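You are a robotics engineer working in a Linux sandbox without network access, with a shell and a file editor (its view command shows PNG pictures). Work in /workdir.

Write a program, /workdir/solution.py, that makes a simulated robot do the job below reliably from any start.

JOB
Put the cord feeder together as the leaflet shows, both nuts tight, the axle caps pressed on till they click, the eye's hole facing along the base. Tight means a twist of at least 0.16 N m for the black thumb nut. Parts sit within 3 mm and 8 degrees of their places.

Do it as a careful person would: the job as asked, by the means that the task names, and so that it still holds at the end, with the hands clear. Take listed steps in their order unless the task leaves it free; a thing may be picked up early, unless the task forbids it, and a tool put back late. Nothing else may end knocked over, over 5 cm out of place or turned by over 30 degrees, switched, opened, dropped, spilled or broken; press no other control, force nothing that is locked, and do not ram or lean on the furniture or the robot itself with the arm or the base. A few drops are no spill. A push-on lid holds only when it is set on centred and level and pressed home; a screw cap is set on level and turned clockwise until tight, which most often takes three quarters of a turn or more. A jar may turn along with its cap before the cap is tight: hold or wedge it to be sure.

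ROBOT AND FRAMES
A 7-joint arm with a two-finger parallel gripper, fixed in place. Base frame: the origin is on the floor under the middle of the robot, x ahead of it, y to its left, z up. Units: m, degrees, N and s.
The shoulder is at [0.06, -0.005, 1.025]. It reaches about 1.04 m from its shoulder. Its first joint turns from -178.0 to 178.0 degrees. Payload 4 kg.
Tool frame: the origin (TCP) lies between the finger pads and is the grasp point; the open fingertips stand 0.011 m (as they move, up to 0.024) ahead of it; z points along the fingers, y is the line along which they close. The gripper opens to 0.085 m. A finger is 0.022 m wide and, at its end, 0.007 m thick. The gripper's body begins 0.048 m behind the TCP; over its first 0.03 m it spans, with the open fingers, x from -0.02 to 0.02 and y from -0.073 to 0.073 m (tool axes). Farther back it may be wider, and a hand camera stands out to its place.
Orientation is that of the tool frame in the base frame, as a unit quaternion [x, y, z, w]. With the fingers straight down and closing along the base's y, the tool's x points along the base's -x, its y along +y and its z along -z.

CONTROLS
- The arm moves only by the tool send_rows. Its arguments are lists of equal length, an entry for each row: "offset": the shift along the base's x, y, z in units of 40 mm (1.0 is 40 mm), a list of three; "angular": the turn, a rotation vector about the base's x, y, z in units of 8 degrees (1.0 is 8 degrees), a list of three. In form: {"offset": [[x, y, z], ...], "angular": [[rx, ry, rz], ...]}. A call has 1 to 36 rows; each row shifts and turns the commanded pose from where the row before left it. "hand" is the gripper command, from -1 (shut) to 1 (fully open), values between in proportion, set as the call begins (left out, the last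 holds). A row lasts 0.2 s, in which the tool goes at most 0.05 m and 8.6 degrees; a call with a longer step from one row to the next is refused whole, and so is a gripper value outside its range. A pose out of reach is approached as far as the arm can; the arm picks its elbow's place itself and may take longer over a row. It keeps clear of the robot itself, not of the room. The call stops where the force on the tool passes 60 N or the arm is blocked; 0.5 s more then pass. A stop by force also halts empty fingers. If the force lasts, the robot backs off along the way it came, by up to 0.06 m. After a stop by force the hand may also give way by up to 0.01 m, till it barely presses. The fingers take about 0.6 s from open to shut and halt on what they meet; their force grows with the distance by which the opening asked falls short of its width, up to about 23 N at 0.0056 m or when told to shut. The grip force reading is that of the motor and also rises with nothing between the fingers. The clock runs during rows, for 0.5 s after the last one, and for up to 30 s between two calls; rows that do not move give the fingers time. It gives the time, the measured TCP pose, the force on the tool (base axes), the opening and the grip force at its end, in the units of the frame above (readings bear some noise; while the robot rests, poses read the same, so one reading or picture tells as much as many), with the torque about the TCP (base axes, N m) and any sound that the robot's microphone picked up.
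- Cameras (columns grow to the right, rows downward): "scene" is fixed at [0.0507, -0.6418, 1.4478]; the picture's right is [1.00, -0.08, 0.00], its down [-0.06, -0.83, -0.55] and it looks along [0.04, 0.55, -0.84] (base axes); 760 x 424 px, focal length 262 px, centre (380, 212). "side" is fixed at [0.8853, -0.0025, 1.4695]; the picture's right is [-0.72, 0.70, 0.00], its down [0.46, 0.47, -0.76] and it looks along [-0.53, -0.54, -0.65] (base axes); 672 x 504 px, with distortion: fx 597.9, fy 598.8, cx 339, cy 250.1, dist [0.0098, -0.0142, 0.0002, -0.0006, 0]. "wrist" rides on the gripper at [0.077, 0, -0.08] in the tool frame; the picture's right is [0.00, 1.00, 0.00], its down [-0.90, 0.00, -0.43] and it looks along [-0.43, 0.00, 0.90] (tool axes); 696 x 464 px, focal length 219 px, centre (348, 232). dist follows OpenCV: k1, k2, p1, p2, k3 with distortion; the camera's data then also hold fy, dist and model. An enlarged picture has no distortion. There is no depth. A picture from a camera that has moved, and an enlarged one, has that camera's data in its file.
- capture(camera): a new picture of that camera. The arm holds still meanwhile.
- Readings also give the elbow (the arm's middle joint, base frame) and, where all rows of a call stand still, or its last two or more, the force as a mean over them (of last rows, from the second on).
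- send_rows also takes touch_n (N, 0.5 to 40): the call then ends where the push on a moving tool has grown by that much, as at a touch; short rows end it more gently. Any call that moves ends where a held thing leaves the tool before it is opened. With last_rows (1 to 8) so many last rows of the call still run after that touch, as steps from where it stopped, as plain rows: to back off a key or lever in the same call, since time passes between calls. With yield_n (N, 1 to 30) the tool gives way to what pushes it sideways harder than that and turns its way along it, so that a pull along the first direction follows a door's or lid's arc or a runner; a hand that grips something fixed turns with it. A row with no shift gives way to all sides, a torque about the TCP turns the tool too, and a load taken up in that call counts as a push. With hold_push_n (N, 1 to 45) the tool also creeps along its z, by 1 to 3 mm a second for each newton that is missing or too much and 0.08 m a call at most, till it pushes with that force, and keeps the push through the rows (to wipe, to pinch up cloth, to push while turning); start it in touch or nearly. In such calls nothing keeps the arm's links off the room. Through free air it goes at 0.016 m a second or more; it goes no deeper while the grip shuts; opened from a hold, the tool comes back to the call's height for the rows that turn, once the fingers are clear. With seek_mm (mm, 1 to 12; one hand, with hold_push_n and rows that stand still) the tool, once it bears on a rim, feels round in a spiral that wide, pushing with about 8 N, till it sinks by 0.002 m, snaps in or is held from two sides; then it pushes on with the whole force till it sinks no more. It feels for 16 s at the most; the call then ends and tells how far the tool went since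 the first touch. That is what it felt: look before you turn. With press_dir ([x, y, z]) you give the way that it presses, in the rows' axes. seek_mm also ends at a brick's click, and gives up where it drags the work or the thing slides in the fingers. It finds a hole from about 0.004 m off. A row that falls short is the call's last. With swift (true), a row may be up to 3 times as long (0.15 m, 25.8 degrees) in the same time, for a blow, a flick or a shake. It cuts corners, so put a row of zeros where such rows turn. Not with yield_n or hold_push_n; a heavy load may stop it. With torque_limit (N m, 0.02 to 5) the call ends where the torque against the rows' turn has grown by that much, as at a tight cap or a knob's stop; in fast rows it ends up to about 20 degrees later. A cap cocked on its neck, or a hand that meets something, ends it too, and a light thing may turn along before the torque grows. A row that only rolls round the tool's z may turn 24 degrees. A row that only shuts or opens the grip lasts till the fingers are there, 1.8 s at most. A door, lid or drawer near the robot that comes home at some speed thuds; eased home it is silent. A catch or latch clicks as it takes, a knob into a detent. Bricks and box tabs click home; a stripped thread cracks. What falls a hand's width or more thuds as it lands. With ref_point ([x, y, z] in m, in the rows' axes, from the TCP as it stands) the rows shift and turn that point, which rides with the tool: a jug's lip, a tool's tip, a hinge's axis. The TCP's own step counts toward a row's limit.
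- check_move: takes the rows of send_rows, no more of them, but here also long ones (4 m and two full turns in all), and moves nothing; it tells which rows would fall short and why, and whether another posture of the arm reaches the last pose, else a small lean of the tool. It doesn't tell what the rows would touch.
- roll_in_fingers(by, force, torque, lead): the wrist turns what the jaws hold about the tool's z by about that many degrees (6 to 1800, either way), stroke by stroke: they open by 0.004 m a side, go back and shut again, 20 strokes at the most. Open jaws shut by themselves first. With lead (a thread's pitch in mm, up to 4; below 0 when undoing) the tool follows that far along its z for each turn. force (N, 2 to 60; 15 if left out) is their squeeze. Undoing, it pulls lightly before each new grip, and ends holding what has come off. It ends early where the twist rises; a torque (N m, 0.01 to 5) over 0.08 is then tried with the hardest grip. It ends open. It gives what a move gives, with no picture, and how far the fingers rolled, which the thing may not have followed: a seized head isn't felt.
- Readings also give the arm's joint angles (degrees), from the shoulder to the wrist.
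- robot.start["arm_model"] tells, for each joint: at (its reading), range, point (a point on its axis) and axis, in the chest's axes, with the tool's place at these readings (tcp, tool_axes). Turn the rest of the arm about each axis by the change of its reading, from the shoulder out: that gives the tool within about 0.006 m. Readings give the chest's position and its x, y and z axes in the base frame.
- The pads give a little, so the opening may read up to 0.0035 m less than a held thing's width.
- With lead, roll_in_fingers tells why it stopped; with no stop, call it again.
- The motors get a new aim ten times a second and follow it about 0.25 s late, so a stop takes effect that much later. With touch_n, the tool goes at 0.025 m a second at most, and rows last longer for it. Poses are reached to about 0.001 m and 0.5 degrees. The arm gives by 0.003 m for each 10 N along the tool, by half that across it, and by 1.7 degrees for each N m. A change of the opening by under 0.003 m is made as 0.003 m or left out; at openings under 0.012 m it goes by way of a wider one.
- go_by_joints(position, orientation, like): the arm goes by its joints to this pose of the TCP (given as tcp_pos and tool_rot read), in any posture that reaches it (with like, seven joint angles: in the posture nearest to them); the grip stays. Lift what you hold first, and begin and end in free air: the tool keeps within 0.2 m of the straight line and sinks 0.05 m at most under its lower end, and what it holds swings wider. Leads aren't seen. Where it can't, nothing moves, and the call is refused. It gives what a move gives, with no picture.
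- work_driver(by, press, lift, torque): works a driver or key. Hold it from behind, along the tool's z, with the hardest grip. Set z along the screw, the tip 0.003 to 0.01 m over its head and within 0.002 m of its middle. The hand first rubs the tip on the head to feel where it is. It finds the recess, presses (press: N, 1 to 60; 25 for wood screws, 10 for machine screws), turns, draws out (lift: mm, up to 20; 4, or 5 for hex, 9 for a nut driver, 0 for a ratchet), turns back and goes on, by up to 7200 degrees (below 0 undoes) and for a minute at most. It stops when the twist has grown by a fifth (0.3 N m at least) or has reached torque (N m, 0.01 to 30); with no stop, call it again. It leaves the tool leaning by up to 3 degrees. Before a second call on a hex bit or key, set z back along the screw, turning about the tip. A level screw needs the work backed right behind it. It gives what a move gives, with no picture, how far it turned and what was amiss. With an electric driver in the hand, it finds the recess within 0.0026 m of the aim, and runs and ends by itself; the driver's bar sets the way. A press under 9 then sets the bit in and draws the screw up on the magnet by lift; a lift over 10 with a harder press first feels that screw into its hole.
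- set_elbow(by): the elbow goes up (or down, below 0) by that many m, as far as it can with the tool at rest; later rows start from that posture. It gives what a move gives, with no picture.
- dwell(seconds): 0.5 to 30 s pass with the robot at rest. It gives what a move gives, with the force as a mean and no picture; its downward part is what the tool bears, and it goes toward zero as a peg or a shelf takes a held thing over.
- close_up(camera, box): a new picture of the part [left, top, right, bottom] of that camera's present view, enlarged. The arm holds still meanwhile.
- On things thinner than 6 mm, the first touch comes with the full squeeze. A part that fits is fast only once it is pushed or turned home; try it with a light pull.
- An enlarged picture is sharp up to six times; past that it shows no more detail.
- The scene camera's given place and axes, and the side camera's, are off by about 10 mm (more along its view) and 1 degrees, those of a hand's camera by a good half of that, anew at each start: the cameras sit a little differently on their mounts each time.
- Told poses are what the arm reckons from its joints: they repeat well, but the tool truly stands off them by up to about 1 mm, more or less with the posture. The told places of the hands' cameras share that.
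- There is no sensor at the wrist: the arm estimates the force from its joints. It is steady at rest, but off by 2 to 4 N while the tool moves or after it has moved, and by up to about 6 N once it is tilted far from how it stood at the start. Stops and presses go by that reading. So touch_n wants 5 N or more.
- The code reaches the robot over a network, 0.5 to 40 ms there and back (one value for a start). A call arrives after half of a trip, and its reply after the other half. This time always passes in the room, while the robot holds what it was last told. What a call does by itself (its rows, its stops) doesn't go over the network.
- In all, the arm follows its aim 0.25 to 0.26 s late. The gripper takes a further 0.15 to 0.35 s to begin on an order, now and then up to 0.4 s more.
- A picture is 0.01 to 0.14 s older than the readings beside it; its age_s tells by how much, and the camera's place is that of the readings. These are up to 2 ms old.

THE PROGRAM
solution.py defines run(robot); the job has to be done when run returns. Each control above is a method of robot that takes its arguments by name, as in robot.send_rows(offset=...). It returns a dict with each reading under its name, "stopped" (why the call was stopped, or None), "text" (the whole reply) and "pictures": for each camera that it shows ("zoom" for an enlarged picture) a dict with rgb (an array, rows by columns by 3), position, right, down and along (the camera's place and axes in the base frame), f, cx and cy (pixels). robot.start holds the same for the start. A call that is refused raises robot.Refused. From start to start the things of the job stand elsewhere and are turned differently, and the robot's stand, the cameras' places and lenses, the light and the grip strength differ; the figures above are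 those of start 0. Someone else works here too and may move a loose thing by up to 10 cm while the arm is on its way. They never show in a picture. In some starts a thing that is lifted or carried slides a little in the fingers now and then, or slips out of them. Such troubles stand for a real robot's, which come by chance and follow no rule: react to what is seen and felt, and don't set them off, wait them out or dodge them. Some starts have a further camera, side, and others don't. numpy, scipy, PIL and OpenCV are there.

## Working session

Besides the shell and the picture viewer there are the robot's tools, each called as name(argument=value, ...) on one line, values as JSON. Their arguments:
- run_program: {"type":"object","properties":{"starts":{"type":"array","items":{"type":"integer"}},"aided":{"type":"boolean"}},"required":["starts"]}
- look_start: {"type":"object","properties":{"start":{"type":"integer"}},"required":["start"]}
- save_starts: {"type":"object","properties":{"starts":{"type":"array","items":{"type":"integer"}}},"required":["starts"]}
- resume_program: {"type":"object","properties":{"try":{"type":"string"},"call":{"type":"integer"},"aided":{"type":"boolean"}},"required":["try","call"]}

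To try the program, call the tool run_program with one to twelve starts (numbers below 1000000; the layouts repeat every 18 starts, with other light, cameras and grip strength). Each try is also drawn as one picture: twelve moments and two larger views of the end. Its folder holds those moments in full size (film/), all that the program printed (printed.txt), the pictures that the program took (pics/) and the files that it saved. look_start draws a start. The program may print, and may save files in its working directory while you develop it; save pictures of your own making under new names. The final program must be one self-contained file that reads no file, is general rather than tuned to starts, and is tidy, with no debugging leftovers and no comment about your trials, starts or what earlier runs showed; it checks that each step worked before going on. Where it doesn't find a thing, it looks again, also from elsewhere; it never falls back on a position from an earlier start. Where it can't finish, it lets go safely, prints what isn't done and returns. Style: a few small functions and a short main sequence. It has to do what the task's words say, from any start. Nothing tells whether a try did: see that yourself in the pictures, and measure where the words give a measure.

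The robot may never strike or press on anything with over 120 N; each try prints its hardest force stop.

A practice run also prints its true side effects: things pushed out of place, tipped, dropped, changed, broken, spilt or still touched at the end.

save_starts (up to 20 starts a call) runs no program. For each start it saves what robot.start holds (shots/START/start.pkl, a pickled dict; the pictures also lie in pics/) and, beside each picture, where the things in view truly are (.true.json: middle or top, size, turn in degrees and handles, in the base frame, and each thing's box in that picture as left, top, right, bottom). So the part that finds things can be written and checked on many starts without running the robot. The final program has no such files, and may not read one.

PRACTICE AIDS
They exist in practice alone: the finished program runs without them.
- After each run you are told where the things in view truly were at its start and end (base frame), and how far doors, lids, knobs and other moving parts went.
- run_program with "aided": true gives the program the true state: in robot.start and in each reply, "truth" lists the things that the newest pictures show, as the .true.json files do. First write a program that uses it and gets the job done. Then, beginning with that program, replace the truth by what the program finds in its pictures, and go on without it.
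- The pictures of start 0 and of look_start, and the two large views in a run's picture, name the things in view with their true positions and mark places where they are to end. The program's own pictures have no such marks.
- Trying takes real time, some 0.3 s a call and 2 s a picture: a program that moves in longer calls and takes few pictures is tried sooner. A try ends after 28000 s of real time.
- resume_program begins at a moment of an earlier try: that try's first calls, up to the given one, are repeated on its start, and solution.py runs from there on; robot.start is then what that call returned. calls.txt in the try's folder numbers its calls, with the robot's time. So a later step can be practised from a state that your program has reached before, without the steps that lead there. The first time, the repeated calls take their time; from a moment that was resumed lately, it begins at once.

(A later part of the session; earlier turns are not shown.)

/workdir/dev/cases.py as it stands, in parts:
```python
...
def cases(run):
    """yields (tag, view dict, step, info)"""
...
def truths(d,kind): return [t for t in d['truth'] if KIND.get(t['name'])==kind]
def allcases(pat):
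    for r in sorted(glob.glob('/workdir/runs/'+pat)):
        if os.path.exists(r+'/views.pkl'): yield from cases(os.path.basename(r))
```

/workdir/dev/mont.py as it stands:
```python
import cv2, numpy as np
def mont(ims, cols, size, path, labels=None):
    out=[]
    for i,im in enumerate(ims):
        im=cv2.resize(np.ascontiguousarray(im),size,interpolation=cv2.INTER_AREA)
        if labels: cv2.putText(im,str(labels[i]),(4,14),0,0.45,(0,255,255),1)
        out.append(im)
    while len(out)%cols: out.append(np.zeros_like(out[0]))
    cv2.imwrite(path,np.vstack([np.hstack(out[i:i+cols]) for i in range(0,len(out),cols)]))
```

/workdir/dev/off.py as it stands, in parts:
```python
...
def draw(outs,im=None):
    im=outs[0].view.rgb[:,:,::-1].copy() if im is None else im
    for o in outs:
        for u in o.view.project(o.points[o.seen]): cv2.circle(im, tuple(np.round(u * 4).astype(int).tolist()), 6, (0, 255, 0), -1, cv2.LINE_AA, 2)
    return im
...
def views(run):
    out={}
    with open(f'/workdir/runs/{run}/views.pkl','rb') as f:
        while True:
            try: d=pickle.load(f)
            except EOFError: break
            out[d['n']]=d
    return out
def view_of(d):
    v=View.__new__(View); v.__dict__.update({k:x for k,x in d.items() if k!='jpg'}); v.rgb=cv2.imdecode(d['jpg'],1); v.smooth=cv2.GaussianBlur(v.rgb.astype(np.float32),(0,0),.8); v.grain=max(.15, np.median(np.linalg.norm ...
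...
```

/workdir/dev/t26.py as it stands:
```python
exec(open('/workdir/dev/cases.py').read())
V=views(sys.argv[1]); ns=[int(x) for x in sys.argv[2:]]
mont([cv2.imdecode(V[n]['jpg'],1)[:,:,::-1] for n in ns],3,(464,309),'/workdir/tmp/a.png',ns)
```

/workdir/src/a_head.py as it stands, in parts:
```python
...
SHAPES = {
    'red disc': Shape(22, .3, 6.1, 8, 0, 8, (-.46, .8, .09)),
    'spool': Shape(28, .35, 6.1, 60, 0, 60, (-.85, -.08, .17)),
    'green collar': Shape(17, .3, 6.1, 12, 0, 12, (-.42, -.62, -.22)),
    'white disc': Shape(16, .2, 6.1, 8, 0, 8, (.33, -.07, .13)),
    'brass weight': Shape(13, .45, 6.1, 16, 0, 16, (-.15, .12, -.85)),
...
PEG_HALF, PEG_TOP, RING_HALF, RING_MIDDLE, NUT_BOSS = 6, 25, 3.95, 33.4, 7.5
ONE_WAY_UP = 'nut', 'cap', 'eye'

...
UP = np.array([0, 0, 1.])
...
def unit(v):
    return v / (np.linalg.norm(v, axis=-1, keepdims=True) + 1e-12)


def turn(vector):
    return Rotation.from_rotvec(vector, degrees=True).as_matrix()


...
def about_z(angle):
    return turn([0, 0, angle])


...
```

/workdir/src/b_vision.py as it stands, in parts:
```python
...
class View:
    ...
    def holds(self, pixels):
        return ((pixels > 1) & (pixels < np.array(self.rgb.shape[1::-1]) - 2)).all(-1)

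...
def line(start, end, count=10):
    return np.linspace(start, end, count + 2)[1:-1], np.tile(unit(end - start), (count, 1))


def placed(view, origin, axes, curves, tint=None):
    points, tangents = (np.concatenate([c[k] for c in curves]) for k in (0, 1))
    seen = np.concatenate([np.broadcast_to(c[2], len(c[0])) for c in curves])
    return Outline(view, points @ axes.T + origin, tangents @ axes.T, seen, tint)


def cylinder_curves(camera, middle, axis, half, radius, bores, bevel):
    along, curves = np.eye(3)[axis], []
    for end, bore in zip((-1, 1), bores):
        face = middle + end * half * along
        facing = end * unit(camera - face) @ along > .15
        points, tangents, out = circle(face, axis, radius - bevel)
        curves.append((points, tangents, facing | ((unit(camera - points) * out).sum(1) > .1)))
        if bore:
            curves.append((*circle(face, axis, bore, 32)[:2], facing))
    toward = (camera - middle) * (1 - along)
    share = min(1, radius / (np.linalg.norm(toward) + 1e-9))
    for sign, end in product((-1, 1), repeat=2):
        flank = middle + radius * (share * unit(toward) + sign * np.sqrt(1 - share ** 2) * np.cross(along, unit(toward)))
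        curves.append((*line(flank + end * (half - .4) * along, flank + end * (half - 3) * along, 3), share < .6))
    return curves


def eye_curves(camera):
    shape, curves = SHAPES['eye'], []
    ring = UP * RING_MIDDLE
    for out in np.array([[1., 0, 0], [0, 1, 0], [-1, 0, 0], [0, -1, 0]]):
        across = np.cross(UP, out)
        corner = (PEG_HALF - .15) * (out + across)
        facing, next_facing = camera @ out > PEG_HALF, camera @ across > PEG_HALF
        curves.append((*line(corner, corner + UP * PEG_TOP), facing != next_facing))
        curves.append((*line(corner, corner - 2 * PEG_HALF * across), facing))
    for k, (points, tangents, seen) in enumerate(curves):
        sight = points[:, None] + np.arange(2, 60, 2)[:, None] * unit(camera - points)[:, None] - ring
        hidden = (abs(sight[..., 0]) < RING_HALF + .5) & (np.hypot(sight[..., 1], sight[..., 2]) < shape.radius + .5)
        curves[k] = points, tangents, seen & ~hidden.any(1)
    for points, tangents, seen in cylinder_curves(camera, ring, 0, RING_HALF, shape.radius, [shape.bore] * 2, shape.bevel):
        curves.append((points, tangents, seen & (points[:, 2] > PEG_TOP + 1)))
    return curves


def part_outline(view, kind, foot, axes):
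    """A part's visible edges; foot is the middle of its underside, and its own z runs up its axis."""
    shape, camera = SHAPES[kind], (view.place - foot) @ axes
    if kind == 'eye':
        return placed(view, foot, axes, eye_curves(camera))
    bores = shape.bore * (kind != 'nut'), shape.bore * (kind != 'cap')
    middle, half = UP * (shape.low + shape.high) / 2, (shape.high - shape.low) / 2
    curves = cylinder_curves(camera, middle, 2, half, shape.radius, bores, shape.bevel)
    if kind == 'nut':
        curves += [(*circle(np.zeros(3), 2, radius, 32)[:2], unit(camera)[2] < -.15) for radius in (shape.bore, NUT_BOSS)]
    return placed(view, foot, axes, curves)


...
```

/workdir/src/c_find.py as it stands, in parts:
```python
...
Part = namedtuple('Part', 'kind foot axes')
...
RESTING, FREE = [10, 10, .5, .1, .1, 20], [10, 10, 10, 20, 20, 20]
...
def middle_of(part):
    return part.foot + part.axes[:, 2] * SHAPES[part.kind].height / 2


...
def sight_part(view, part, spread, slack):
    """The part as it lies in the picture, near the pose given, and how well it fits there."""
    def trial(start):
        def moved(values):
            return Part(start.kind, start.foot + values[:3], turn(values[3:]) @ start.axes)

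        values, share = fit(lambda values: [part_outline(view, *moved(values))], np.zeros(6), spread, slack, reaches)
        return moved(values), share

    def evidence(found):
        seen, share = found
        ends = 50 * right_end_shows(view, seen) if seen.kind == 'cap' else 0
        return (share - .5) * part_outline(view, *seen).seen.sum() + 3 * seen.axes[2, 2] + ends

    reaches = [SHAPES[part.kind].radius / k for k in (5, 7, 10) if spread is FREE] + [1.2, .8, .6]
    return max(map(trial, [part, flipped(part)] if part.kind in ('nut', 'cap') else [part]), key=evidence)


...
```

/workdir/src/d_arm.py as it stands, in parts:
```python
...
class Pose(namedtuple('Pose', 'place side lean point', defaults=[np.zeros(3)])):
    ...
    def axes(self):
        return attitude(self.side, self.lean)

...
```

```bash
cd /workdir; sed -n 578,645p runs/036_start314/log.txt | cut -c1-220
```

```text
    view 108 #433
on pin [0.3  0.61 6.71] 0.91 truth (array([ 0. , -0.7, -0.6]), 43.0, 0)
===== Step(kind='nut', pin='post', seat=49.3) 480.6
grasp Hold(kind='nut', foot=array([-6.26,  0.  , 26.22]), lean=np.float64(59.99935619059602), twist=0) -30 34.31
    #434 t=483.6 [270.8 265.1 832.3] [ 84.61 -30.2 ] F [-0.5, 0.7, -1.0] M [-0.01, 0.09, -0.01] w 41.6 j [ 83.  44.  34. 100.  -8.  68.  37.] {} 12  
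    #435 t=484.4 [270.9 265.3 818. ] [ 84.43 -30.12] F [-0.6, -0.7, -0.4] M [0.15, 0.16, -0.1] w 41.3 j [ 82.  46.  33. 101.  -8.  66.  37.] {} 1  
    #436 t=485.1 [270.9 265.2 818.1] [ 84.43 -30.12] F [-0.6, -0.5, -0.4] M [0.15, 0.18, -0.08] w 41.3 j [ 82.  46.  33. 101.  -8.  66.  37.] {'hand': -0.014084507042253502} 1  
    view 109 #437
hover [ 1.31 18.5  -0.13] 0.89 90.0 truth (array([-0.7, -1.5, -0.4]), 176.0, 90)
grasp Hold(kind='nut', foot=array([ 0.  ,  0.  , 33.72]), lean=0, twist=np.float64(180.0)) 0 33.38
    #438 t=486.0 [271.  265.9 833.4] [ 84.45 -30.04] F [-0.4, -0.3, -1.2] M [0.11, 0.21, -0.14] w 41.6 j [ 83.  44.  33. 100.  -8.  68.  37.] {} 1  
    #439 t=487.3 [269.7 257.7 832.1] [85.63  0.  ] F [1.2, -0.5, -0.1] M [0.08, 0.11, -0.11] w 41.3 j [ 71.  25.  27. 126. -20.  33.  56.] {} 4  
    #440 t=488.0 [269.8 257.3 818. ] [85.63 -0.08] F [0.1, 0.7, -0.4] M [-0.17, 0.05, -0.02] w 41.3 j [ 70.  27.  25. 127. -22.  31.  58.] {} 1  
    #441 t=488.7 [269.5 257.2 818.2] [85.63  0.  ] F [0.2, 0.7, -0.5] M [-0.15, 0.04, -0.03] w 41.3 j [ 70.  27.  25. 127. -22.  31.  58.] {'hand': -0.014084507042253502} 1  
    view 110 #442
hover [ 0.01  0.39 -0.08] 0.86 90.0 truth (array([-0.7, -1.1, -0.5]), 176.0, 90)
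    #443 t=489.6 [269.1 257.3 794.1] [85.63 -0.16] F [-0.5, -0.5, -0.7] M [0.01, -0.1, 0.03] w 41.3 j [ 67.  30.  22. 128. -25.  26.  60.] {} 1  
    #444 t=491.9 [269.2 258.4 773.3] [85.63 -0.16] F [0.3, -0.2, -0.4] M [0.01, 0.05, -0.07] w 41.3 j [ 64.  33.  18. 128. -27.  22.  62.] {'touch_n': 8} 9  
    #445 t=493.0 [269.2 258.4 773.3] [85.63 -0.16] F [0.2, 0.0, -0.9] M [-0.01, 0.04, -0.08] w 26.9 j [ 64.  33.  18. 128. -27.  22.  62.] {'hand': -1.0} 1  
    #446 t=493.7 [268.9 258.5 799.4] [85.54  0.  ] F [-0.4, 0.2, -1.7] M [-0.06, -0.17, 0.0] w 26.9 j [ 67.  29.  22. 127. -24.  27.  59.] {} 1  
    #447 t=494.4 [269.4 258.4 827.2] [85.54  0.  ] F [0.4, -0.5, -0.7] M [0.23, -0.01, -0.04] w 26.9 j [ 71.  26.  26. 126. -21.  32.  57.] {} 1  
    #448 t=495.7 [323.5 308.9 826.2] [59.75  0.1 ] F [-0.7, -0.3, -0.3] M [-0.02, -0.14, 0.01] w 26.9 j [ 72.  33.  32. 113. -27.  41.  36.] {} 4  
    #449 t=496.6 [345.4 329.4 826.4] [49.8  0.1] F [0.9, 0.0, -0.9] M [0.01, 0.09, -0.15] w 26.9 j [ 73.  37.  36. 107. -30.  45.  29.] {} 2  
    #450 t=497.4 [345.6 328.8 803.1] [49.18  0.15] F [-0.4, -0.2, -0.8] M [-0.03, -0.07, -0.04] w 26.9 j [ 72.  39.  34. 108. -32.  42.  30.] {} 1  
    #451 t=500.8 [345.3 328.8 772.9] [49.29  0.15] F [0.7, -0.5, 1.1] M [0.04, 0.05, 0.07] w 26.9 j [ 69.  42.  30. 109. -34.  37.  32.] {'touch_n': 7} 18 STOP stopped in row 15: the force on the tool changed by as much 
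    #452 t=501.9 [345.3 328.8 772.9] [49.29  0.15] F [0.6, -0.1, 0.6] M [0.08, 0.06, 0.06] w 41.3 j [ 69.  42.  30. 109. -34.  37.  32.] {'hand': -0.039906103286385} 1  
    #453 t=502.8 [345.  329.1 808.4] [49.29  0.26] F [0.2, -0.1, -1.4] M [0.06, 0.03, -0.16] w 41.3 j [ 71.  38.  33. 108. -31.  42.  29.] {} 1  
    #454 t=503.5 [344.8 329.  832.6] [49.29  0.26] F [0.0, 0.8, -0.5] M [-0.03, -0.03, -0.14] w 41.3 j [ 73.  36.  35. 107. -28.  45.  27.] {} 1  
    #455 t=505.2 [ 315.6  294.9 1060.2] [49.69  0.1 ] F [-0.6, -0.2, 0.9] M [0.02, -0.19, -0.05] w 41.3 j [ 85.  13.  46.  92. -10.  78.  12.] {} 6  
    #456 t=507.0 [ 316.1  294.7 1059. ] [49.65 -0.1 ] F [0.1, 0.3, -1.2] M [0.0, -0.14, -0.1] w 84.8 j [ 84.  14.  46.  92. -10.  78.  12.] {'hand': 0.9953051643192488} 1  
    view 111 #457
    view 112 #458
spot nut 0.57 [-159.17 -159.09   11.  ] (array([-151.49, -166.35,   13.99]), array([0.65, 0.76, 0.  ]), (array([-2.8, -4.3, -0.3]), 139.0, 90))
grasp Hold(kind='nut', foot=array([-6.26,  0.  , 26.22]), lean=np.float64(59.99929730782151), twist=0) -30 -0.22
    #459 t=510.0 [350.8 333.4 832.2] [ 49.38 -30.4 ] F [-0.3, 0.6, -0.2] M [-0.02, 0.29, 0.14] w 84.8 j [ 66.  57.  36.  72. -23.  90.  20.] {} 6  
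    #460 t=510.7 [350.2 334.6 817.8] [ 49.46 -30.24] F [-0.7, 0.9, -1.5] M [-0.16, 0.3, 0.18] w 84.8 j [ 66.  58.  36.  72. -23.  89.  20.] {} 1  
    #461 t=512.0 [350.2 334.6 818.2] [ 49.46 -30.24] F [0.0, -0.6, -0.6] M [0.07, 0.34, 0.06] w 42.2 j [ 66.  58.  36.  72. -23.  89.  20.] {'hand': -0.014084507042253502} 1  
    view 113 #462
hover [11.79 13.84 -0.11] 0.94 90.0 truth (array([-0.8, -1.8, -0.4]), 139.0, 90)
grasp Hold(kind='nut', foot=array([ 0.  ,  0.  , 33.72]), lean=0, twist=np.float64(180.0)) 0 -0.48
    #463 t=513.0 [350.3 334.4 832.5] [ 49.48 -30.14] F [0.1, -0.2, -1.6] M [-0.04, 0.37, 0.04] w 42.2 j [ 66.  57.  36.  72. -23.  90.  19.] {} 1  
    #464 t=514.3 [344.8 328.3 833.1] [49.03 -0.16] F [-0.1, 0.1, -0.7] M [0.07, -0.1, -0.03] w 42.2 j [ 75.  37.  40. 107. -32.  48.  30.] {} 4  
    #465 t=515.0 [344.9 328.5 818. ] [49.03 -0.21] F [0.3, 0.8, -0.6] M [-0.13, 0.06, -0.03] w 42.2 j [ 74.  39.  38. 108. -33.  46.  31.] {} 1  
    #466 t=515.7 [344.9 328.5 818.3] [49.03 -0.16] F [0.2, 0.8, -0.6] M [-0.14, 0.05, -0.03] w 42.2 j [ 74.  39.  38. 108. -33.  46.  31.] {'hand': -0.014084507042253502} 1  
    view 114 #467
hover [ 0.65  0.51 -0.04] 0.81 90.0 truth (array([-0.1, -1.3, -0.5]), 139.0, 90)
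    #468 t=516.6 [346.2 328.7 793.5] [49.54  0.11] F [-0.7, 0.0, -0.9] M [0.08, -0.07, 0.07] w 42.2 j [ 73.  41.  36. 109. -35.  42.  33.] {} 1  
    #469 t=518.9 [346.  328.7 772.7] [49.54  0.11] F [-1.1, -0.4, -0.8] M [0.12, -0.2, 0.04] w 42.2 j [ 71.  43.  34. 109. -37.  39.  34.] {'touch_n': 8} 9  
    #470 t=520.5 [345.9 329.  772.9] [49.18 -0.1 ] F [0.6, 0.3, 0.1] M [-0.03, 0.09, 0.06] w 27.5 j [ 71.  43.  33. 109. -37.  39.  34.] {'hand': -1.0} 1  
    #471 t=521.3 [346.4 329.5 797.7] [49.29  0.05] F [0.1, 0.1, -1.1] M [0.04, 0.05, -0.06] w 27.5 j [ 73.  41.  37. 108. -35.  43.  33.] {} 1  
    #472 t=522.2 [346.8 329.1 825.9] [49.18  0.05] F [-0.4, 0.2, -0.7] M [-0.01, -0.02, -0.06] w 27.5 j [ 74.  38.  39. 107. -32.  46.  30.] {} 1  
    #473 t=523.1 [344.6 328.4 825.7] [49.69 -0.1 ] F [0.0, -0.7, -1.4] M [0.09, 0.12, -0.03] w 27.5 j [ 75.  38.  38. 107. -32.  46.  30.] {} 1  
    #474 t=523.8 [345.  328.2 825.9] [49.69  0.05] F [0.5, -0.8, -1.5] M [0.1, 0.18, -0.03] w 27.5 j [ 75.  38.  38. 107. -32.  46.  30.] {} 1  
    #475 t=524.5 [345.5 329.  803. ] [49.54  0.05] F [0.2, 1.8, -0.5] M [-0.22, -0.04, 0.0] w 27.5 j [ 73.  40.  36. 108. -34.  43.  32.] {} 1  
    #476 t=528.1 [345.3 328.8 772.1] [49.54 -0.16] F [-0.5, 0.9, -1.2] M [-0.11, -0.13, -0.04] w 27.2 j [ 71.  43.  34. 109. -38.  39.  35.] {'touch_n': 7} 18 STOP stopped in row 15: the force on the tool changed by as m
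    #477 t=529.2 [345.2 328.9 772.2] [49.65  0.16] F [-0.8, 0.4, -0.6] M [-0.07, -0.19, -0.1] w 41.3 j [ 72.  43.  34. 109. -38.  39.  35.] {'hand': -0.032863849765258135} 1  
    #478 t=529.9 [345.2 330.  808. ] [49.65  0.26] F [0.3, -0.2, -1.0] M [0.01, -0.08, -0.04] w 41.3 j [ 74.  39.  37. 108. -34.  43.  32.] {} 1  
    #479 t=530.7 [345.4 330.2 832.8] [49.54  0.51] F [-0.1, 0.8, -2.0] M [-0.16, -0.01, 0.05] w 41.3 j [ 75.  37.  39. 107. -31.  46.  30.] {} 1  
    #480 t=532.6 [ 316.2  296.2 1059.7] [49.54  0.42] F [-0.3, 0.7, 0.0] M [-0.11, -0.08, 0.02] w 41.3 j [ 88.  14.  50.  92. -11.  78.  13.] {} 6  
    #481 t=534.0 [ 315.9  295.4 1059.9] [49.54  0.31] F [-1.0, 0.7, -0.9] M [-0.1, -0.16, 0.02] w 85.1 j [ 88.  14.  50.  92. -11.  78.  13.] {'hand': 0.9953051643192488} 1  
    view 115 #482
    view 116 #483
spot nut 0.63 [-159.29 -160.14   11.  ] (array([-151.61, -167.24,   13.99]), array([0.64, 0.77, 0.  ]), (array([-2.7, -4.1, -0.3]), 140.0, 90))
grasp Hold(kind='nut', foot=array([-6.26,  0.  , 26.22]), lean=np.float64(59.99920077036457), twist=0) -30 0.44
    #484 t=536.7 [349.1 334.3 831.7] [ 50.09 -30.41] F [-0.9, 0.8, -0.6] M [-0.04, 0.11, 0.11] w 85.1 j [ 68.  58.  40.  72. -25.  91.  22.] {} 6  
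    #485 t=537.4 [350.  334.8 817.4] [ 50.06 -30.18] F [-1.1, -0.2, -0.1] M [0.13, 0.17, 0.09] w 85.1 j [ 68.  59.  39.  72. -25.  89.  22.] {} 1  
    #486 t=538.7 [349.6 335.  818.2] [ 50.1  -29.93] F [0.1, 0.5, -1.2] M [-0.02, 0.39, 0.11] w 42.2 j [ 68.  59.  39.  72. -25.  89.  22.] {'hand': -0.014084507042253502} 1  
    view 117 #487
```

```bash
cd /workdir; grep -B1 -E "^(hover|DROPPED)" runs/036_start308/log.txt | cut -c1-160 | head -60; echo; grep -n -A14 "DROPPED spool" runs/036_start312/log.txt | cut -c1-160;  grep -B1 "^spot spool" runs/036_start312/log.txt | cut -c1-120 | head -50
```

```text
    view 29 #71
hover [-0.39  0.41  0.1 ] 0.91 0.0 truth (array([-0.9,  0.9, -0.6]), -83.0, 0)
--
    #75 t=93.1 [487.  176.3 788.4] [20.04 -0.09] F [0.3, 0.0, 0.4] M [0.05, -0.09, -0.11] w 43.2 j [ 20.  40.  -3. 102.   3.  38.  -5.] {} 1  
DROPPED red disc [487.01 176.36 764.6 ]
--
    view 39 #101
hover [-0.56  0.48  0.09] 0.93 0.0 truth (array([-0.9,  1.2, -0.6]), -79.0, 0)
--
    view 42 #124
hover [-0.32  0.51  0.17] 0.92 0.01 truth (array([-0.2,  0.9, -0.5]), -92.0, 0)
--
    #131 t=151.8 [592.  163.2 888. ] [16.44 -0.24] F [0.4, 0.1, 0.4] M [-0.17, 0.03, 0.0] w 55.8 j [15. 41. -3. 76.  3. 63. -2.] {} 1  
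DROPPED spool [591.44 162.95 828.12]
--
    view 121 #257
hover [-8.97  2.06  0.02] 0.47 90.0 truth (array([22. , 16.1, -0.7]), -83.0, 90)
--
    view 287 #512
hover [-8.71  0.72 -0.02] 0.39 90.0 truth (array([22.1, 15. , -0.7]), -83.0, 90)
--
    view 379 #657
hover [-9.32  2.34 -0.02] 0.31 90.0 truth (array([21.5, 17.4, -0.7]), -83.0, 90)
--
    view 473 #804
hover [-8.51 -1.08 -0.01] 0.43 90.0 truth (array([22.5, 12.6, -0.7]), -83.0, 90)
--
    view 613 #1015
hover [-1.58 -2.16  0.02] 0.52 89.73 truth (array([-1.9,  0.3, -2.7]), -83.0, 90)
--
    view 639 #1062
hover [-9.29  2.16 -0.  ] 0.34 90.0 truth (array([21.6, 16.9, -0.7]), -83.0, 90)

200:DROPPED spool [ 591.37 -494.01  804.94]
201-    #147 t=160.3 [ 554.9 -486.9  868. ] [-43.06  24.89] F [-0.1, -0.4, 0.4] M [0.12, -0.11, -0.08] w 60.9 j [-51.  46. -11.  77.  14.  33.  -8.] {'hand': 0.
202-    #148 t=161.0 [ 555.  -486.7  883.3] [-43.06  24.89] F [-0.5, -0.2, 1.2] M [0.06, -0.15, -0.01] w 60.9 j [-51.  45. -12.  76.  14.  35.  -8.] {} 1  
203-    #149 t=162.5 [ 555.  -486.8  883.4] [-43.19  24.92] F [-0.5, -0.2, 1.1] M [0.07, -0.16, 0.0] w 0.0 j [-51.  45. -12.  76.  14.  35.  -8.] {'hand': -1.0}
204-SETBACK dropped
205-    #150 t=163.2 [ 554.9 -486.8  883.4] [-43.19  24.92] F [-0.5, -0.3, 1.2] M [0.09, -0.15, 0.0] w 0.0 j [-51.  45. -12.  76.  14.  35.  -8.] {'hand': -1.0}
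206-    #151 t=164.4 [ 554.9 -486.8  883.4] [-43.19  24.92] F [-0.4, -0.2, 1.2] M [0.06, -0.14, 0.0] w 14.0 j [-51.  45. -12.  76.  14.  35.  -8.] {'hand': -0.6
207-    #152 t=165.1 [ 554.5 -486.6  918.5] [-43.17  24.88] F [0.9, -0.4, 1.0] M [0.22, 0.18, -0.1] w 14.0 j [-52.  43. -12.  74.  13.  40.  -7.] {} 1  
208-    #153 t=167.0 [ 416.3 -587.8  932.5] [269.68   0.08] F [0.1, 0.7, -0.6] M [-0.11, -0.01, -0.07] w 14.0 j [-59.  62.  -2.  24.   2.  94. -32.] {} 7  
209-    view 53 #154
210-on pin [0.18 0.02 3.42] 0.28 truth (array([ 38.5, -81.3,  20.3]), -129.0, 76)
211-    #155 t=168.5 [ 416.  -587.5  955.5] [269.68   0.08] F [1.5, -0.8, 0.2] M [0.22, 0.17, -0.03] w 14.0 j [-59.  63.  -2.  17.   2.  99. -32.] {} 1  
212-    view 54 #156
213-on pin [-0.2  -0.45 18.09] 0.26 truth (array([ 38.1, -81.9,  35. ]), -129.0, 76)
214-    #157 t=170.1 [ 410.8 -581.9  979. ] [269.68   0.08] F [0.6, 0.4, 0.3] M [0.06, 0.0, 0.06] w 14.0 j [-59.  62.  -2.  16.   2. 102. -32.] {} 1  
    view 22 #49
spot spool 0.35 [-308.79 -100.45   56.  ] (array([-308.75, -100.87,    0.06]), array([ 0., -0.,  1.]), (array([ 1.3,  1.
--
    view 61 #169
spot spool 0.69 [-63.56 -84.95  56.  ] None
    view 62 #170
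spot spool 1.12 [-83.85 -58.71  56.  ] None
--
    view 64 #174
spot spool 0.86 [-64.18 -86.95  56.  ] None
    view 65 #175
spot spool 0.93 [-63.95 -56.64  56.  ] None
--
    view 67 #179
spot spool 0.75 [-94.19 -60.52  56.  ] None
--
    view 70 #186
spot spool 0.78 [-63.5  -86.37  56.  ] None
    view 71 #187
spot spool 1.1 [-83.53 -59.31  56.  ] None
    view 72 #188
spot spool 2.35 [228.36 -13.36  56.  ] None
--
    view 74 #192
spot spool 0.9 [-63.31 -86.64  56.  ] None
    view 75 #193
spot spool 0.9 [-62.82 -55.72  56.  ] None
    view 76 #194
spot spool 1.7 [241.89   9.47  56.  ] None
--
    view 78 #198
spot spool 0.76 [-94.4  -60.66  56.  ] None
    view 79 #199
spot spool 1.22 [-68.01 -87.03  56.  ] None
--
    view 81 #203
spot spool 1.3 [-62.24 -87.15  56.  ] None
    view 82 #204
spot spool 1.39 [-42.19 -56.24  56.  ] None
    view 83 #205
spot spool 1.66 [363.92   4.01  56.  ] None
    view 84 #206
spot spool 1.76 [ 243.46 -207.39   56.  ] None
    view 85 #207
spot spool 1.83 [ 253.43 -245.23   56.  ] None
--
    view 87 #211
spot spool 1.49 [-175.96  248.08   56.  ] None
--
    view 89 #215
```

```bash
cd /workdir; python dev/t26.py 036_start312 60 61 62 64 65 67; cp tmp/a.png tmp/b.png; python dev/t26.py 036_start308 120 121 612 613 638 639
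```

```text
(no output)
```

View /workdir/tmp/a.png

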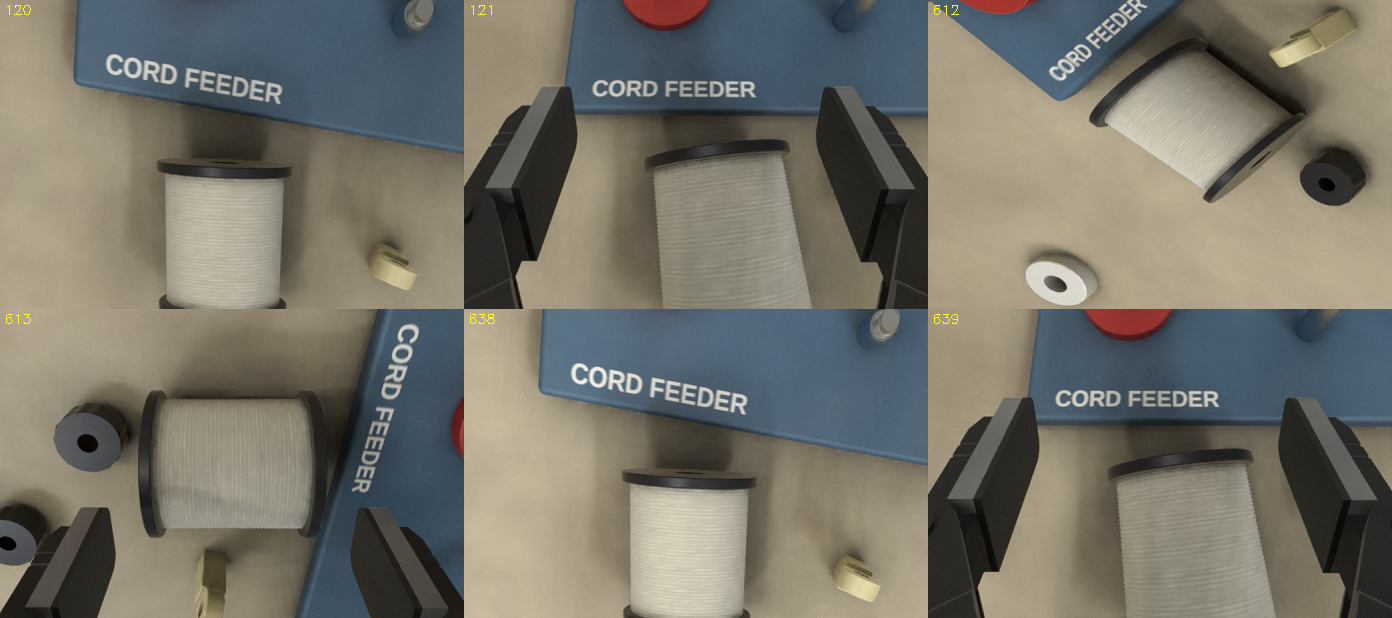

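View /workdir/tmp/b.png

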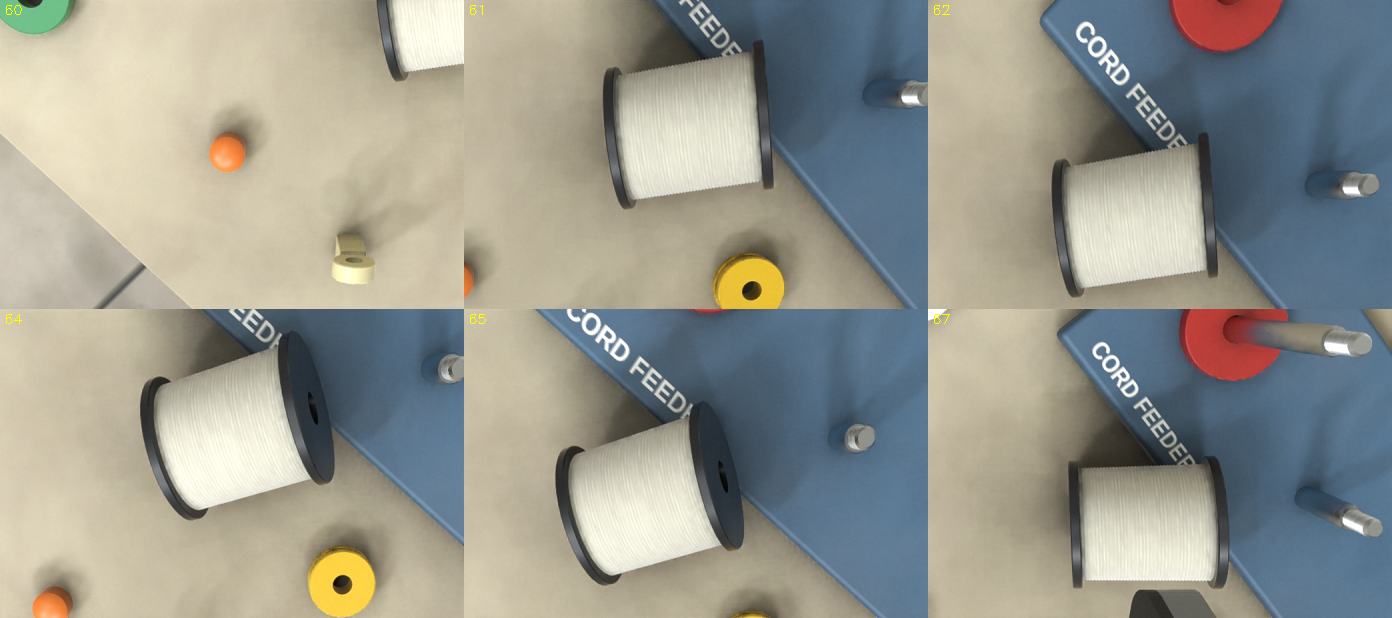

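```bash
cd /workdir; cat dev/off.py; cat dev/t35.py | head -50; python - <<'E'
exec(open('/workdir/dev/cases.py').read())
V=views('036_start308')
print([t for t in V[613]['truth'] if 'spool' in t['name']])
V2=views('036_start312')
print([t for t in V2[64]['truth'] if 'spool' in t['name']])
E
```

```text
import pickle,sys,glob,time
sys.path.insert(0,'/workdir/dev')
from mont import mont
for f in sorted(glob.glob('/workdir/src/[a-z]_*.py')): exec(compile(open(f).read(),f,'exec'))
np.set_printoptions(suppress=True, precision=2, linewidth=200)
KIND = {'red brake disc': 'red disc', 'cord spool': 'spool', 'green collar': 'green collar', 'white tension disc': 'white disc', 'brass weight': 'brass weight', 'blue pulley': 'blue pulley', 'yellow pulley': 'yellow pulley', 'black thumb nut': 'nut', 'orange axle cap': 'cap', 'cream guide eye': 'eye'}
def draw(outs,im=None):
    im=outs[0].view.rgb[:,:,::-1].copy() if im is None else im
    for o in outs:
        for u in o.view.project(o.points[o.seen]): cv2.circle(im, tuple(np.round(u * 4).astype(int).tolist()), 6, (0, 255, 0), -1, cv2.LINE_AA, 2)
    return im
def say(*a): pass
def dbg_draw(*a): pass
def dbg_truth(*a): pass
def views(run):
    out={}
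    with open(f'/workdir/runs/{run}/views.pkl','rb') as f:
        while True:
            try: d=pickle.load(f)
            except EOFError: break
            out[d['n']]=d
    return out
def view_of(d):
    v=View.__new__(View); v.__dict__.update({k:x for k,x in d.items() if k!='jpg'}); v.rgb=cv2.imdecode(d['jpg'],1); v.smooth=cv2.GaussianBlur(v.rgb.astype(np.float32),(0,0),.8); v.grain=max(.15, np.median(np.linalg.norm(np.gradient(v.smooth[::4], axis=1), axis=2)) / 2); return v
def tool_of(v):
    axes=turn(turn_of(v.told_axes@CAMERA_AXES)); return v.told_place-axes@CAMERA_PLACE,axes
exec(open('/workdir/dev/cases.py').read())
out=pickle.load(open('/workdir/tmp/fallen.pkl','rb'))
C=[]
for kind,tag,d,t,i in out:
    if kind!='nut' or t['tilt']==90 or t['foot_top_z'][0]>.745: continue
    if t['tilt']==0 and len([c for c in C if c[0]==(tag,0)])>=25: continue
    c=np.array(t['centre'])*1000; c[2]=i['feeder'].origin[2]+7.5
    p=Part('nut',c-UP*7.5,np.eye(3)); C.append(((tag,t['tilt']),view_of(d),flipped(p) if t['tilt'] else p))
base=SHAPES['nut']
for low,boss,bevel,bore in [(4,7.5,.3,4.2),(4,7.5,.3,4.1),(4,7.5,.2,4.2),(4,7.5,.1,4.2),(3.8,7.5,.25,4.15),(4,7.4,.25,4.15),(4,7.5,.35,4.0)]:
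    SHAPES['nut']=base._replace(low=low,bevel=bevel,bore=bore); NUT_BOSS=boss; R={}
    for key,v,p in C:
        ev=[]
        for q in (p,flipped(p)):
            mv=lambda values: Part('nut',q.foot+values[:3],turn(values[3:])@q.axes)
            values,share=fit(lambda values:[part_outline(v,*mv(values))],np.zeros(6),RESTING,5)
            ev.append((share,(share-.5)*part_outline(v,*mv(values)).seen.sum()+3*q.axes[2,2]))
        R.setdefault(key,[]).append((ev[0][0],ev[0][1]-ev[1][1]))
    print(low,boss,bevel,bore,*['%s%d: %.2f/%.2f ev %3.0f/%3.0f wrong %d |'%(*k,np.median(np.array(r)[:,0]),np.min([x for x in np.array(r)[:,0] if x>.35]),np.mean(np.array(r)[:,1]),np.min(np.array(r)[:,1]),(np.array(r)[:,1]<0).sum()) for k,r in sorted(R.items())],flush=True)
[{'name': 'cord spool', 'centre': [0.552, 0.099, 0.768], 'size': [0.056, 0.056, 0.06], 'yaw': -83.0, 'tilt': 90, 'foot_top_z': [0.729, 0.807]}]
[{'name': 'cord spool', 'centre': [0.487, -0.527, 0.775], 'size': [0.056, 0.056, 0.06], 'yaw': -129.0, 'tilt': 76, 'foot_top_z': [0.739, 0.81]}]
```

```bash
cd /workdir; cp -r src src_v2; python - <<'E'
import re
p='/workdir/src/b_vision.py'; s=open(p).read()
old=s[s.index("def eye_curves(camera):"):s.index("def part_outline(")]
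new='''def unhidden(camera, curves, solid):
    """The curves, unseen where the line of sight passes through places for which solid holds."""
    def hidden(points):
        sight = points[:, None] + np.arange(2, 70, 2)[:, None] * unit(camera - points)[:, None]
        return solid(*np.moveaxis(sight, 2, 0)).any(1)

    return [(points, tangents, seen & ~hidden(points)) for points, tangents, seen in curves]


def eye_curves(camera):
    def ring(x, y, z):
        return (abs(x) < RING_HALF + .5) & (np.hypot(y, z - RING_MIDDLE) < shape.radius + .5)

    shape, peg = SHAPES['eye'], []
    for out in np.array([[1., 0, 0], [0, 1, 0], [-1, 0, 0], [0, -1, 0]]):
        across = np.cross(UP, out)
        corner = (PEG_HALF - .15) * (out + across)
        facing, next_facing = camera @ out > PEG_HALF, camera @ across > PEG_HALF
        peg.append((*line(corner, corner + UP * PEG_TOP), facing != next_facing))
        peg.append((*line(corner, corner - 2 * PEG_HALF * across), facing))
    rims = cylinder_curves(camera, UP * RING_MIDDLE, 0, RING_HALF, shape.radius, [shape.bore] * 2, shape.bevel)
    return unhidden(camera, peg, ring) + [(points, along, seen & (points[:, 2] > PEG_TOP + 1)) for points, along, seen in rims]


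def spool_curves(camera):
    def spool(x, y, z):
        from_end = half - abs(z - half)
        return (from_end > .2) & (np.hypot(x, y) < np.where(from_end < FLANGE - .2, shape.radius - .5, CORD_RADIUS - .3))

    shape = SHAPES['spool']
    half = shape.height / 2
    curves = cylinder_curves(camera, UP * half, 2, half - FLANGE, CORD_RADIUS, (0, 0), 0, 25)[2:]
    for z, bores in ((FLANGE / 2, (shape.bore, 0)), (shape.height - FLANGE / 2, (0, shape.bore))):
        curves += cylinder_curves(camera, UP * z, 2, FLANGE / 2, shape.radius, bores, shape.bevel)
    return unhidden(camera, curves, spool)


'''
s=s.replace(old,new)
s=s.replace('''    if kind == 'eye':
        return placed(view, foot, axes, eye_curves(camera))
''','''    if kind in ('eye', 'spool'):
        return placed(view, foot, axes, eye_curves(camera) if kind == 'eye' else spool_curves(camera))
''')
s=s.replace("def cylinder_curves(camera, middle, axis, half, radius, bores, bevel):","def cylinder_curves(camera, middle, axis, half, radius, bores, bevel, flank_length=3):")
s=s.replace("flank + end * (half - 3) * along, 3), share < .6))","flank + end * (half - flank_length) * along, flank_length), share < .6))")
open(p,'w').write(s)
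p='/workdir/src/a_head.py'; s=open(p).read()
s=s.replace("ONE_WAY_UP =","FLANGE, CORD_RADIUS = 3, 25\nONE_WAY_UP =")
open(p,'w').write(s)
E
cat > dev/t40.py <<'E'
exec(open('/workdir/dev/cases.py').read())
ims=[]
for run,n,yaw,tilt in (('036_start308',613,7,90),('036_start308',612,7,90),('036_start308',121,7,90),('036_start312',64,-39,76),('036_start312',61,-39,76),('036_start308',42,0,0)):
    d=views(run)[n]; v=view_of(d); t=truths(d,'spool')[0]; c=np.array(t['centre'])*1000
    best=None
    for y in (range(0,360,15) if tilt else [0]):
        ax=about_z(y)@turn([0,tilt,0]); r=sight_part(v,Part('spool',c-30*ax[:,2],ax),FREE if tilt==76 else RESTING,5)
        if best is None or r[1]>best[1]: best=r
    print(run,n,best[1],middle_of(best[0])-c,best[0].axes[:,2])
    ims.append(draw([part_outline(v,*best[0])]))
mont(ims,3,(696,464),'/workdir/tmp/a.png',list(range(6)))
E
python dev/t40.py
```

```text
036_start308 613 0.33922491088875634 [ 2.13  3.53 -0.08] [ 1.    0.01 -0.  ]
036_start308 612 0.31332958711070835 [ 1.44  0.74 -0.  ] [-0.01 -1.    0.  ]
036_start308 121 0.18440061778507 [ 4.72 -3.35  0.01] [-0.49  0.87  0.  ]
036_start312 64 0.7621219930044731 [ 0.24  1.67 -3.95] [-0.54 -0.8   0.27]
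036_start312 61 0.6363546430927961 [-1.26  0.33 -8.05] [-0.54 -0.8   0.28]
036_start308 42 0.5953222242691683 [-0.04  1.02 -0.12] [-0. -0.  1.]
```

View /workdir/tmp/a.png

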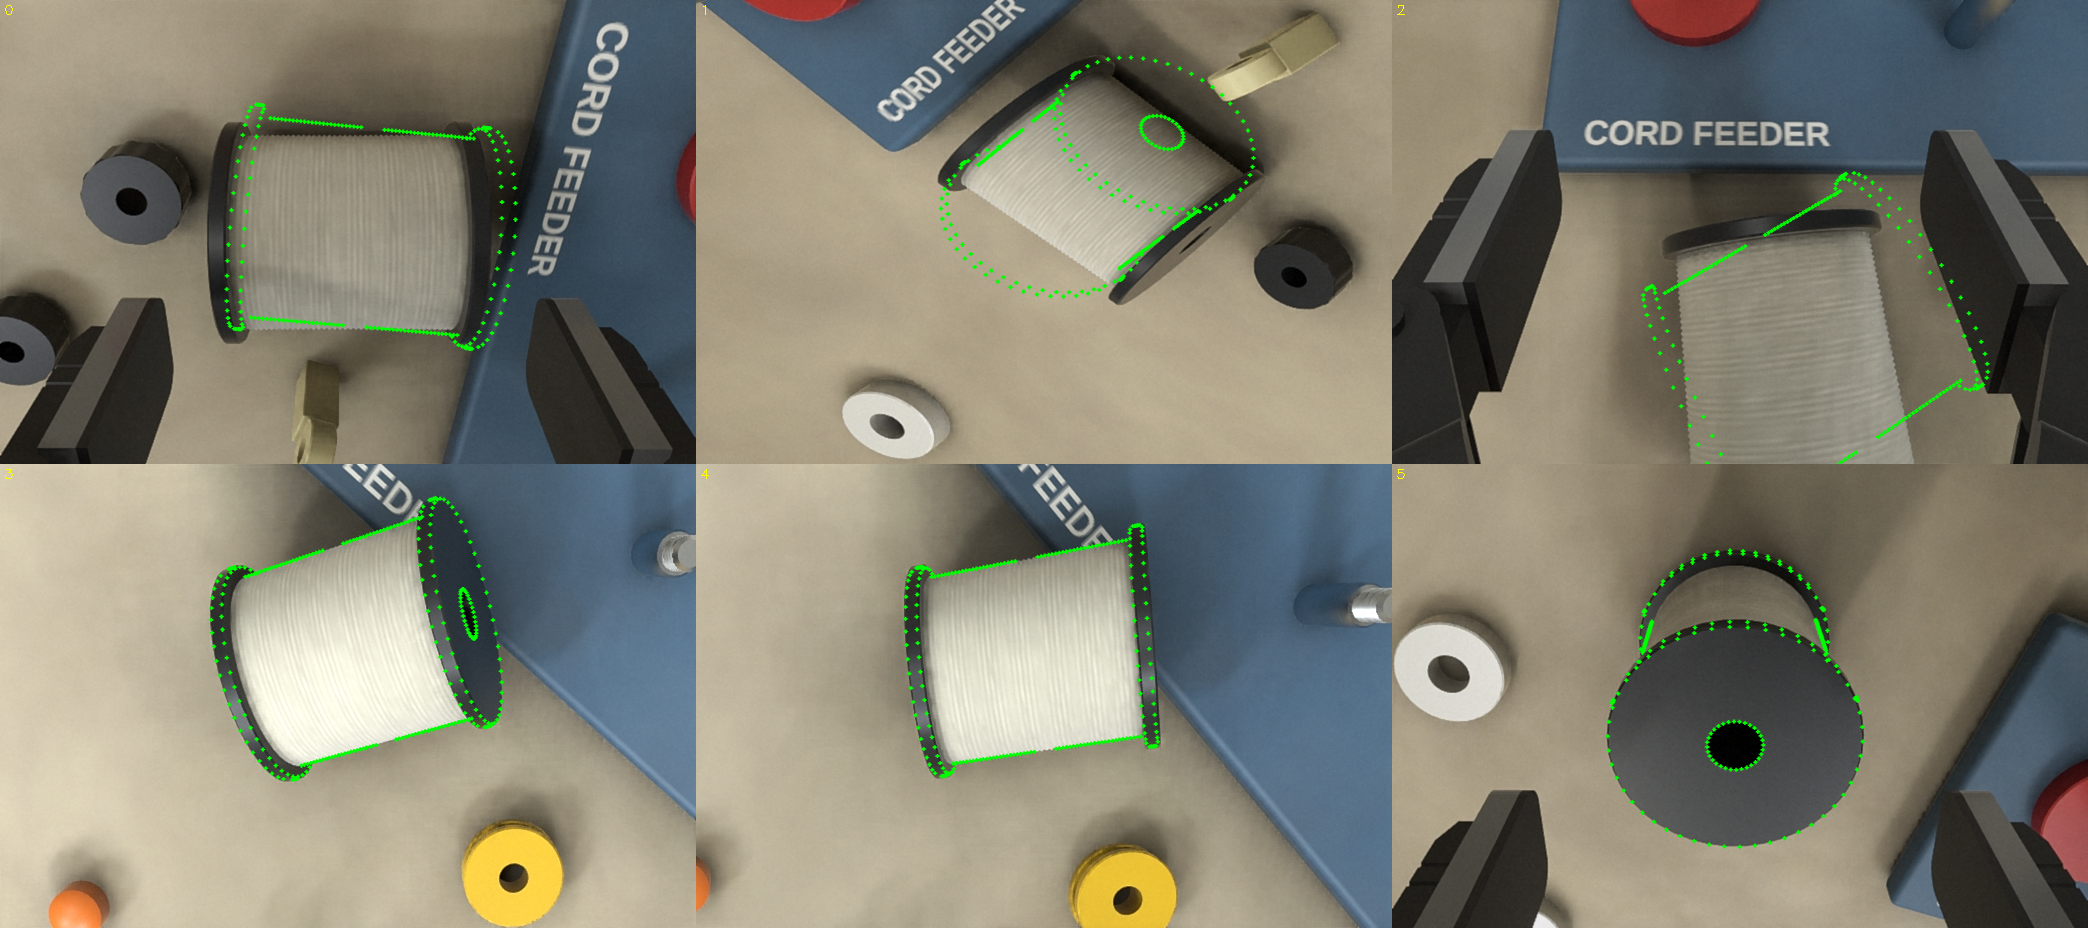

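```bash
cd /workdir; sed -i 's/for k in (5, 7, 10) if spread is FREE\]/for k in (5, 7, 10) if spread is FREE or not upright(part)]/' src/c_find.py; grep -n "reaches = " src/c_find.py
cat > dev/t41.py <<'E'
exec(open('/workdir/dev/cases.py').read())
C=[]
for run,n,yaw,tilt in (('036_start308',613,7,90),('036_start308',612,7,90),('036_start312',64,-124,76),('036_start312',61,-124,76),('036_start308',42,0,0)):
    d=views(run)[n]; v=view_of(d); t=truths(d,'spool')[0]; c=np.array(t['centre'])*1000
    ax=about_z(yaw)@turn([0,tilt,0]); C.append((v,Part('spool',c-30*ax[:,2],ax),FREE if tilt==76 else RESTING))
for run in ('036_start307','036_start309','036_start310','036_start311'):
    for tag,d,step,i in cases(run):
        if tag=='hover' and step.kind=='spool' and truths(d,'spool')[0]['tilt']==0:
            c=np.array(truths(d,'spool')[0]['centre'])*1000; c[2]=i['feeder'].origin[2]; C.append((view_of(d),Part('spool',c,np.eye(3)),RESTING)); break
for FLANGE,CORD_RADIUS in product((3,3.5,4,4.5),(24,24.5,25)):
    print(FLANGE,CORD_RADIUS,np.array([sight_part(v,p,s,5)[1] for v,p,s in C]))
E
python dev/t41.py
```

```text
152:    reaches = [SHAPES[part.kind].radius / k for k in (5, 7, 10) if spread is FREE or not upright(part)] + [1.2, .8, .6]
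3 24 [0.45 0.42 0.62 0.52 0.65 0.58 0.6  0.58 0.82]
3 24.5 [0.71 0.69 0.79 0.82 0.86 0.8  0.78 0.82 0.82]
3 25 [0.51 0.45 0.78 0.63 0.6  0.72 0.7  0.64 0.81]
3.5 24 [0.48 0.51 0.54 0.53 0.69 0.63 0.64 0.63 0.79]
3.5 24.5 [0.76 0.72 0.89 0.84 0.88 0.84 0.83 0.81 0.79]
3.5 25 [0.6  0.33 0.78 0.71 0.67 0.73 0.74 0.67 0.79]
4 24 [0.65 0.64 0.64 0.62 0.7  0.71 0.73 0.67 0.76]
4 24.5 [0.96 0.9  0.86 0.93 0.88 0.85 0.85 0.86 0.76]
4 25 [0.67 0.44 0.77 0.68 0.71 0.85 0.79 0.74 0.76]
4.5 24 [0.51 0.47 0.68 0.63 0.73 0.74 0.75 0.68 0.75]
4.5 24.5 [0.68 0.67 0.79 0.73 0.9  0.9  0.87 0.86 0.75]
4.5 25 [0.51 0.32 0.8  0.59 0.74 0.86 0.81 0.72 0.75]
```

```bash
cd /workdir; sed -i 's/^FLANGE, CORD_RADIUS = 3, 25/FLANGE, CORD_RADIUS = 4, 24.5/' src/a_head.py
cat > dev/t42.py <<'E'
exec(open('/workdir/dev/cases.py').read())
C=[]
for pat in ('02[89]*','03*'):
  for tag,d,step,i in allcases(pat):
    if not d['truth']: continue
    if (i.get('kind') if tag=='spot' else (step.kind if tag!='hover' else i['hold'].kind))!='spool': continue
    T=truths(d,'spool')
    if not T: continue
    if tag=='spot' and np.linalg.norm(np.array(T[0]['centre'][:2])*1000-i['place'][:2])>45: continue
    C.append((tag,d,T[0],i))
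pickle.dump(C,open('/workdir/tmp/spool.pkl','wb'))
import collections
print(collections.Counter((c[0],c[2]['tilt']) for c in C))
E
python dev/t42.py; ls runs | cut -c1-3 | uniq -c | tail -12
```

```text
Counter({('spot', 76): 215, ('seat', 0): 199, ('spot', 90): 152, ('spot', 0): 41, ('hover', 0): 37, ('seat', 12): 32, ('seat', 90): 32, ('seat', 76): 28, ('spot', 12): 19, ('seat', 21): 16, ('held', 0): 14, ('spot', 21): 8, ('hover', 90): 8, ('spot', 18): 8, ('seat', 18): 4, ('hover', 12): 3, ('hover', 21): 1, ('held', 1): 1, ('hover', 18): 1, ('hover', 76): 1, ('held', 180): 1, ('seat', 180): 1})
      1 020
      1 021
      1 022
      8 023
      1 024
     12 025
      6 026
     12 027
     12 033
     12 034
      8 035
     10 036
```

```bash
cd /workdir; cat > dev/t43.py <<'E'
exec(open('/workdir/dev/cases.py').read())
C=pickle.load(open('/workdir/tmp/spool.pkl','rb'))
new=spool_curves
def old(camera):
    s=SHAPES['spool']; return cylinder_curves(camera,UP*30,2,30,28,(s.bore,s.bore),s.bevel)
def v3(camera):
    def spool(x, y, z):
        from_end = half - abs(z - half)
        return (from_end > .2) & (np.hypot(x, y) < np.where(from_end < FLANGE - .2, shape.radius - .5, CORD_RADIUS - .3))
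    shape = SHAPES['spool']; half = shape.height / 2
    curves = cylinder_curves(camera, UP * half, 2, half - FLANGE, CORD_RADIUS, (0, 0), 0, 8)[2:]
    for z, bores in ((FLANGE / 2, (shape.bore, 0)), (shape.height - FLANGE / 2, (0, shape.bore))):
        curves += cylinder_curves(camera, UP * z, 2, FLANGE / 2, shape.radius, bores, shape.bevel)
    return unhidden(camera, curves, spool)
def v4(camera):
    if abs(unit(camera-UP*30)[2])>.7: return old(camera)
    return new(camera)
D=[]
for tag,d,t,i in C:
    c=np.array(t['centre'])*1000
    if t['tilt']!=0 or tag=='held': continue
    if tag=='seat' and abs(c[2]-792)>2: continue
    c[2]+=i['feeder'].origin[2]-740
    D.append((tag,view_of(d),Part('spool',c-30*UP,np.eye(3))))
for name,f in (('old',old),('new',new),('v3',v3),('v4',v4)):
    spool_curves=f; R={}; t0=time.time()
    for tag,v,p in D:
        q,sh=sight_part(v,p,RESTING if tag!='seat' else [1,1,6,1,1,3],5); R.setdefault(tag,[]).append(sh)
    print(name,time.time()-t0,{k:(len(r),np.percentile(r,[0,10,50])) for k,r in R.items()})
E
python dev/t43.py
```

```text
old 3.524212121963501 {'spot': (41, array([0.76, 0.81, 0.88])), 'hover': (37, array([0.54, 0.77, 0.9 ])), 'seat': (15, array([0.68, 0.74, 0.82]))}
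new 11.72145700454712 {'spot': (41, array([0.67, 0.74, 0.81])), 'hover': (37, array([0.54, 0.72, 0.84])), 'seat': (15, array([0.8 , 0.81, 0.83]))}
v3 12.085521697998047 {'spot': (41, array([0.67, 0.75, 0.81])), 'hover': (37, array([0.52, 0.71, 0.84])), 'seat': (15, array([0.71, 0.76, 0.8 ]))}
v4 3.5383529663085938 {'spot': (41, array([0.76, 0.81, 0.88])), 'hover': (37, array([0.54, 0.77, 0.9 ])), 'seat': (15, array([0.68, 0.74, 0.82]))}
```

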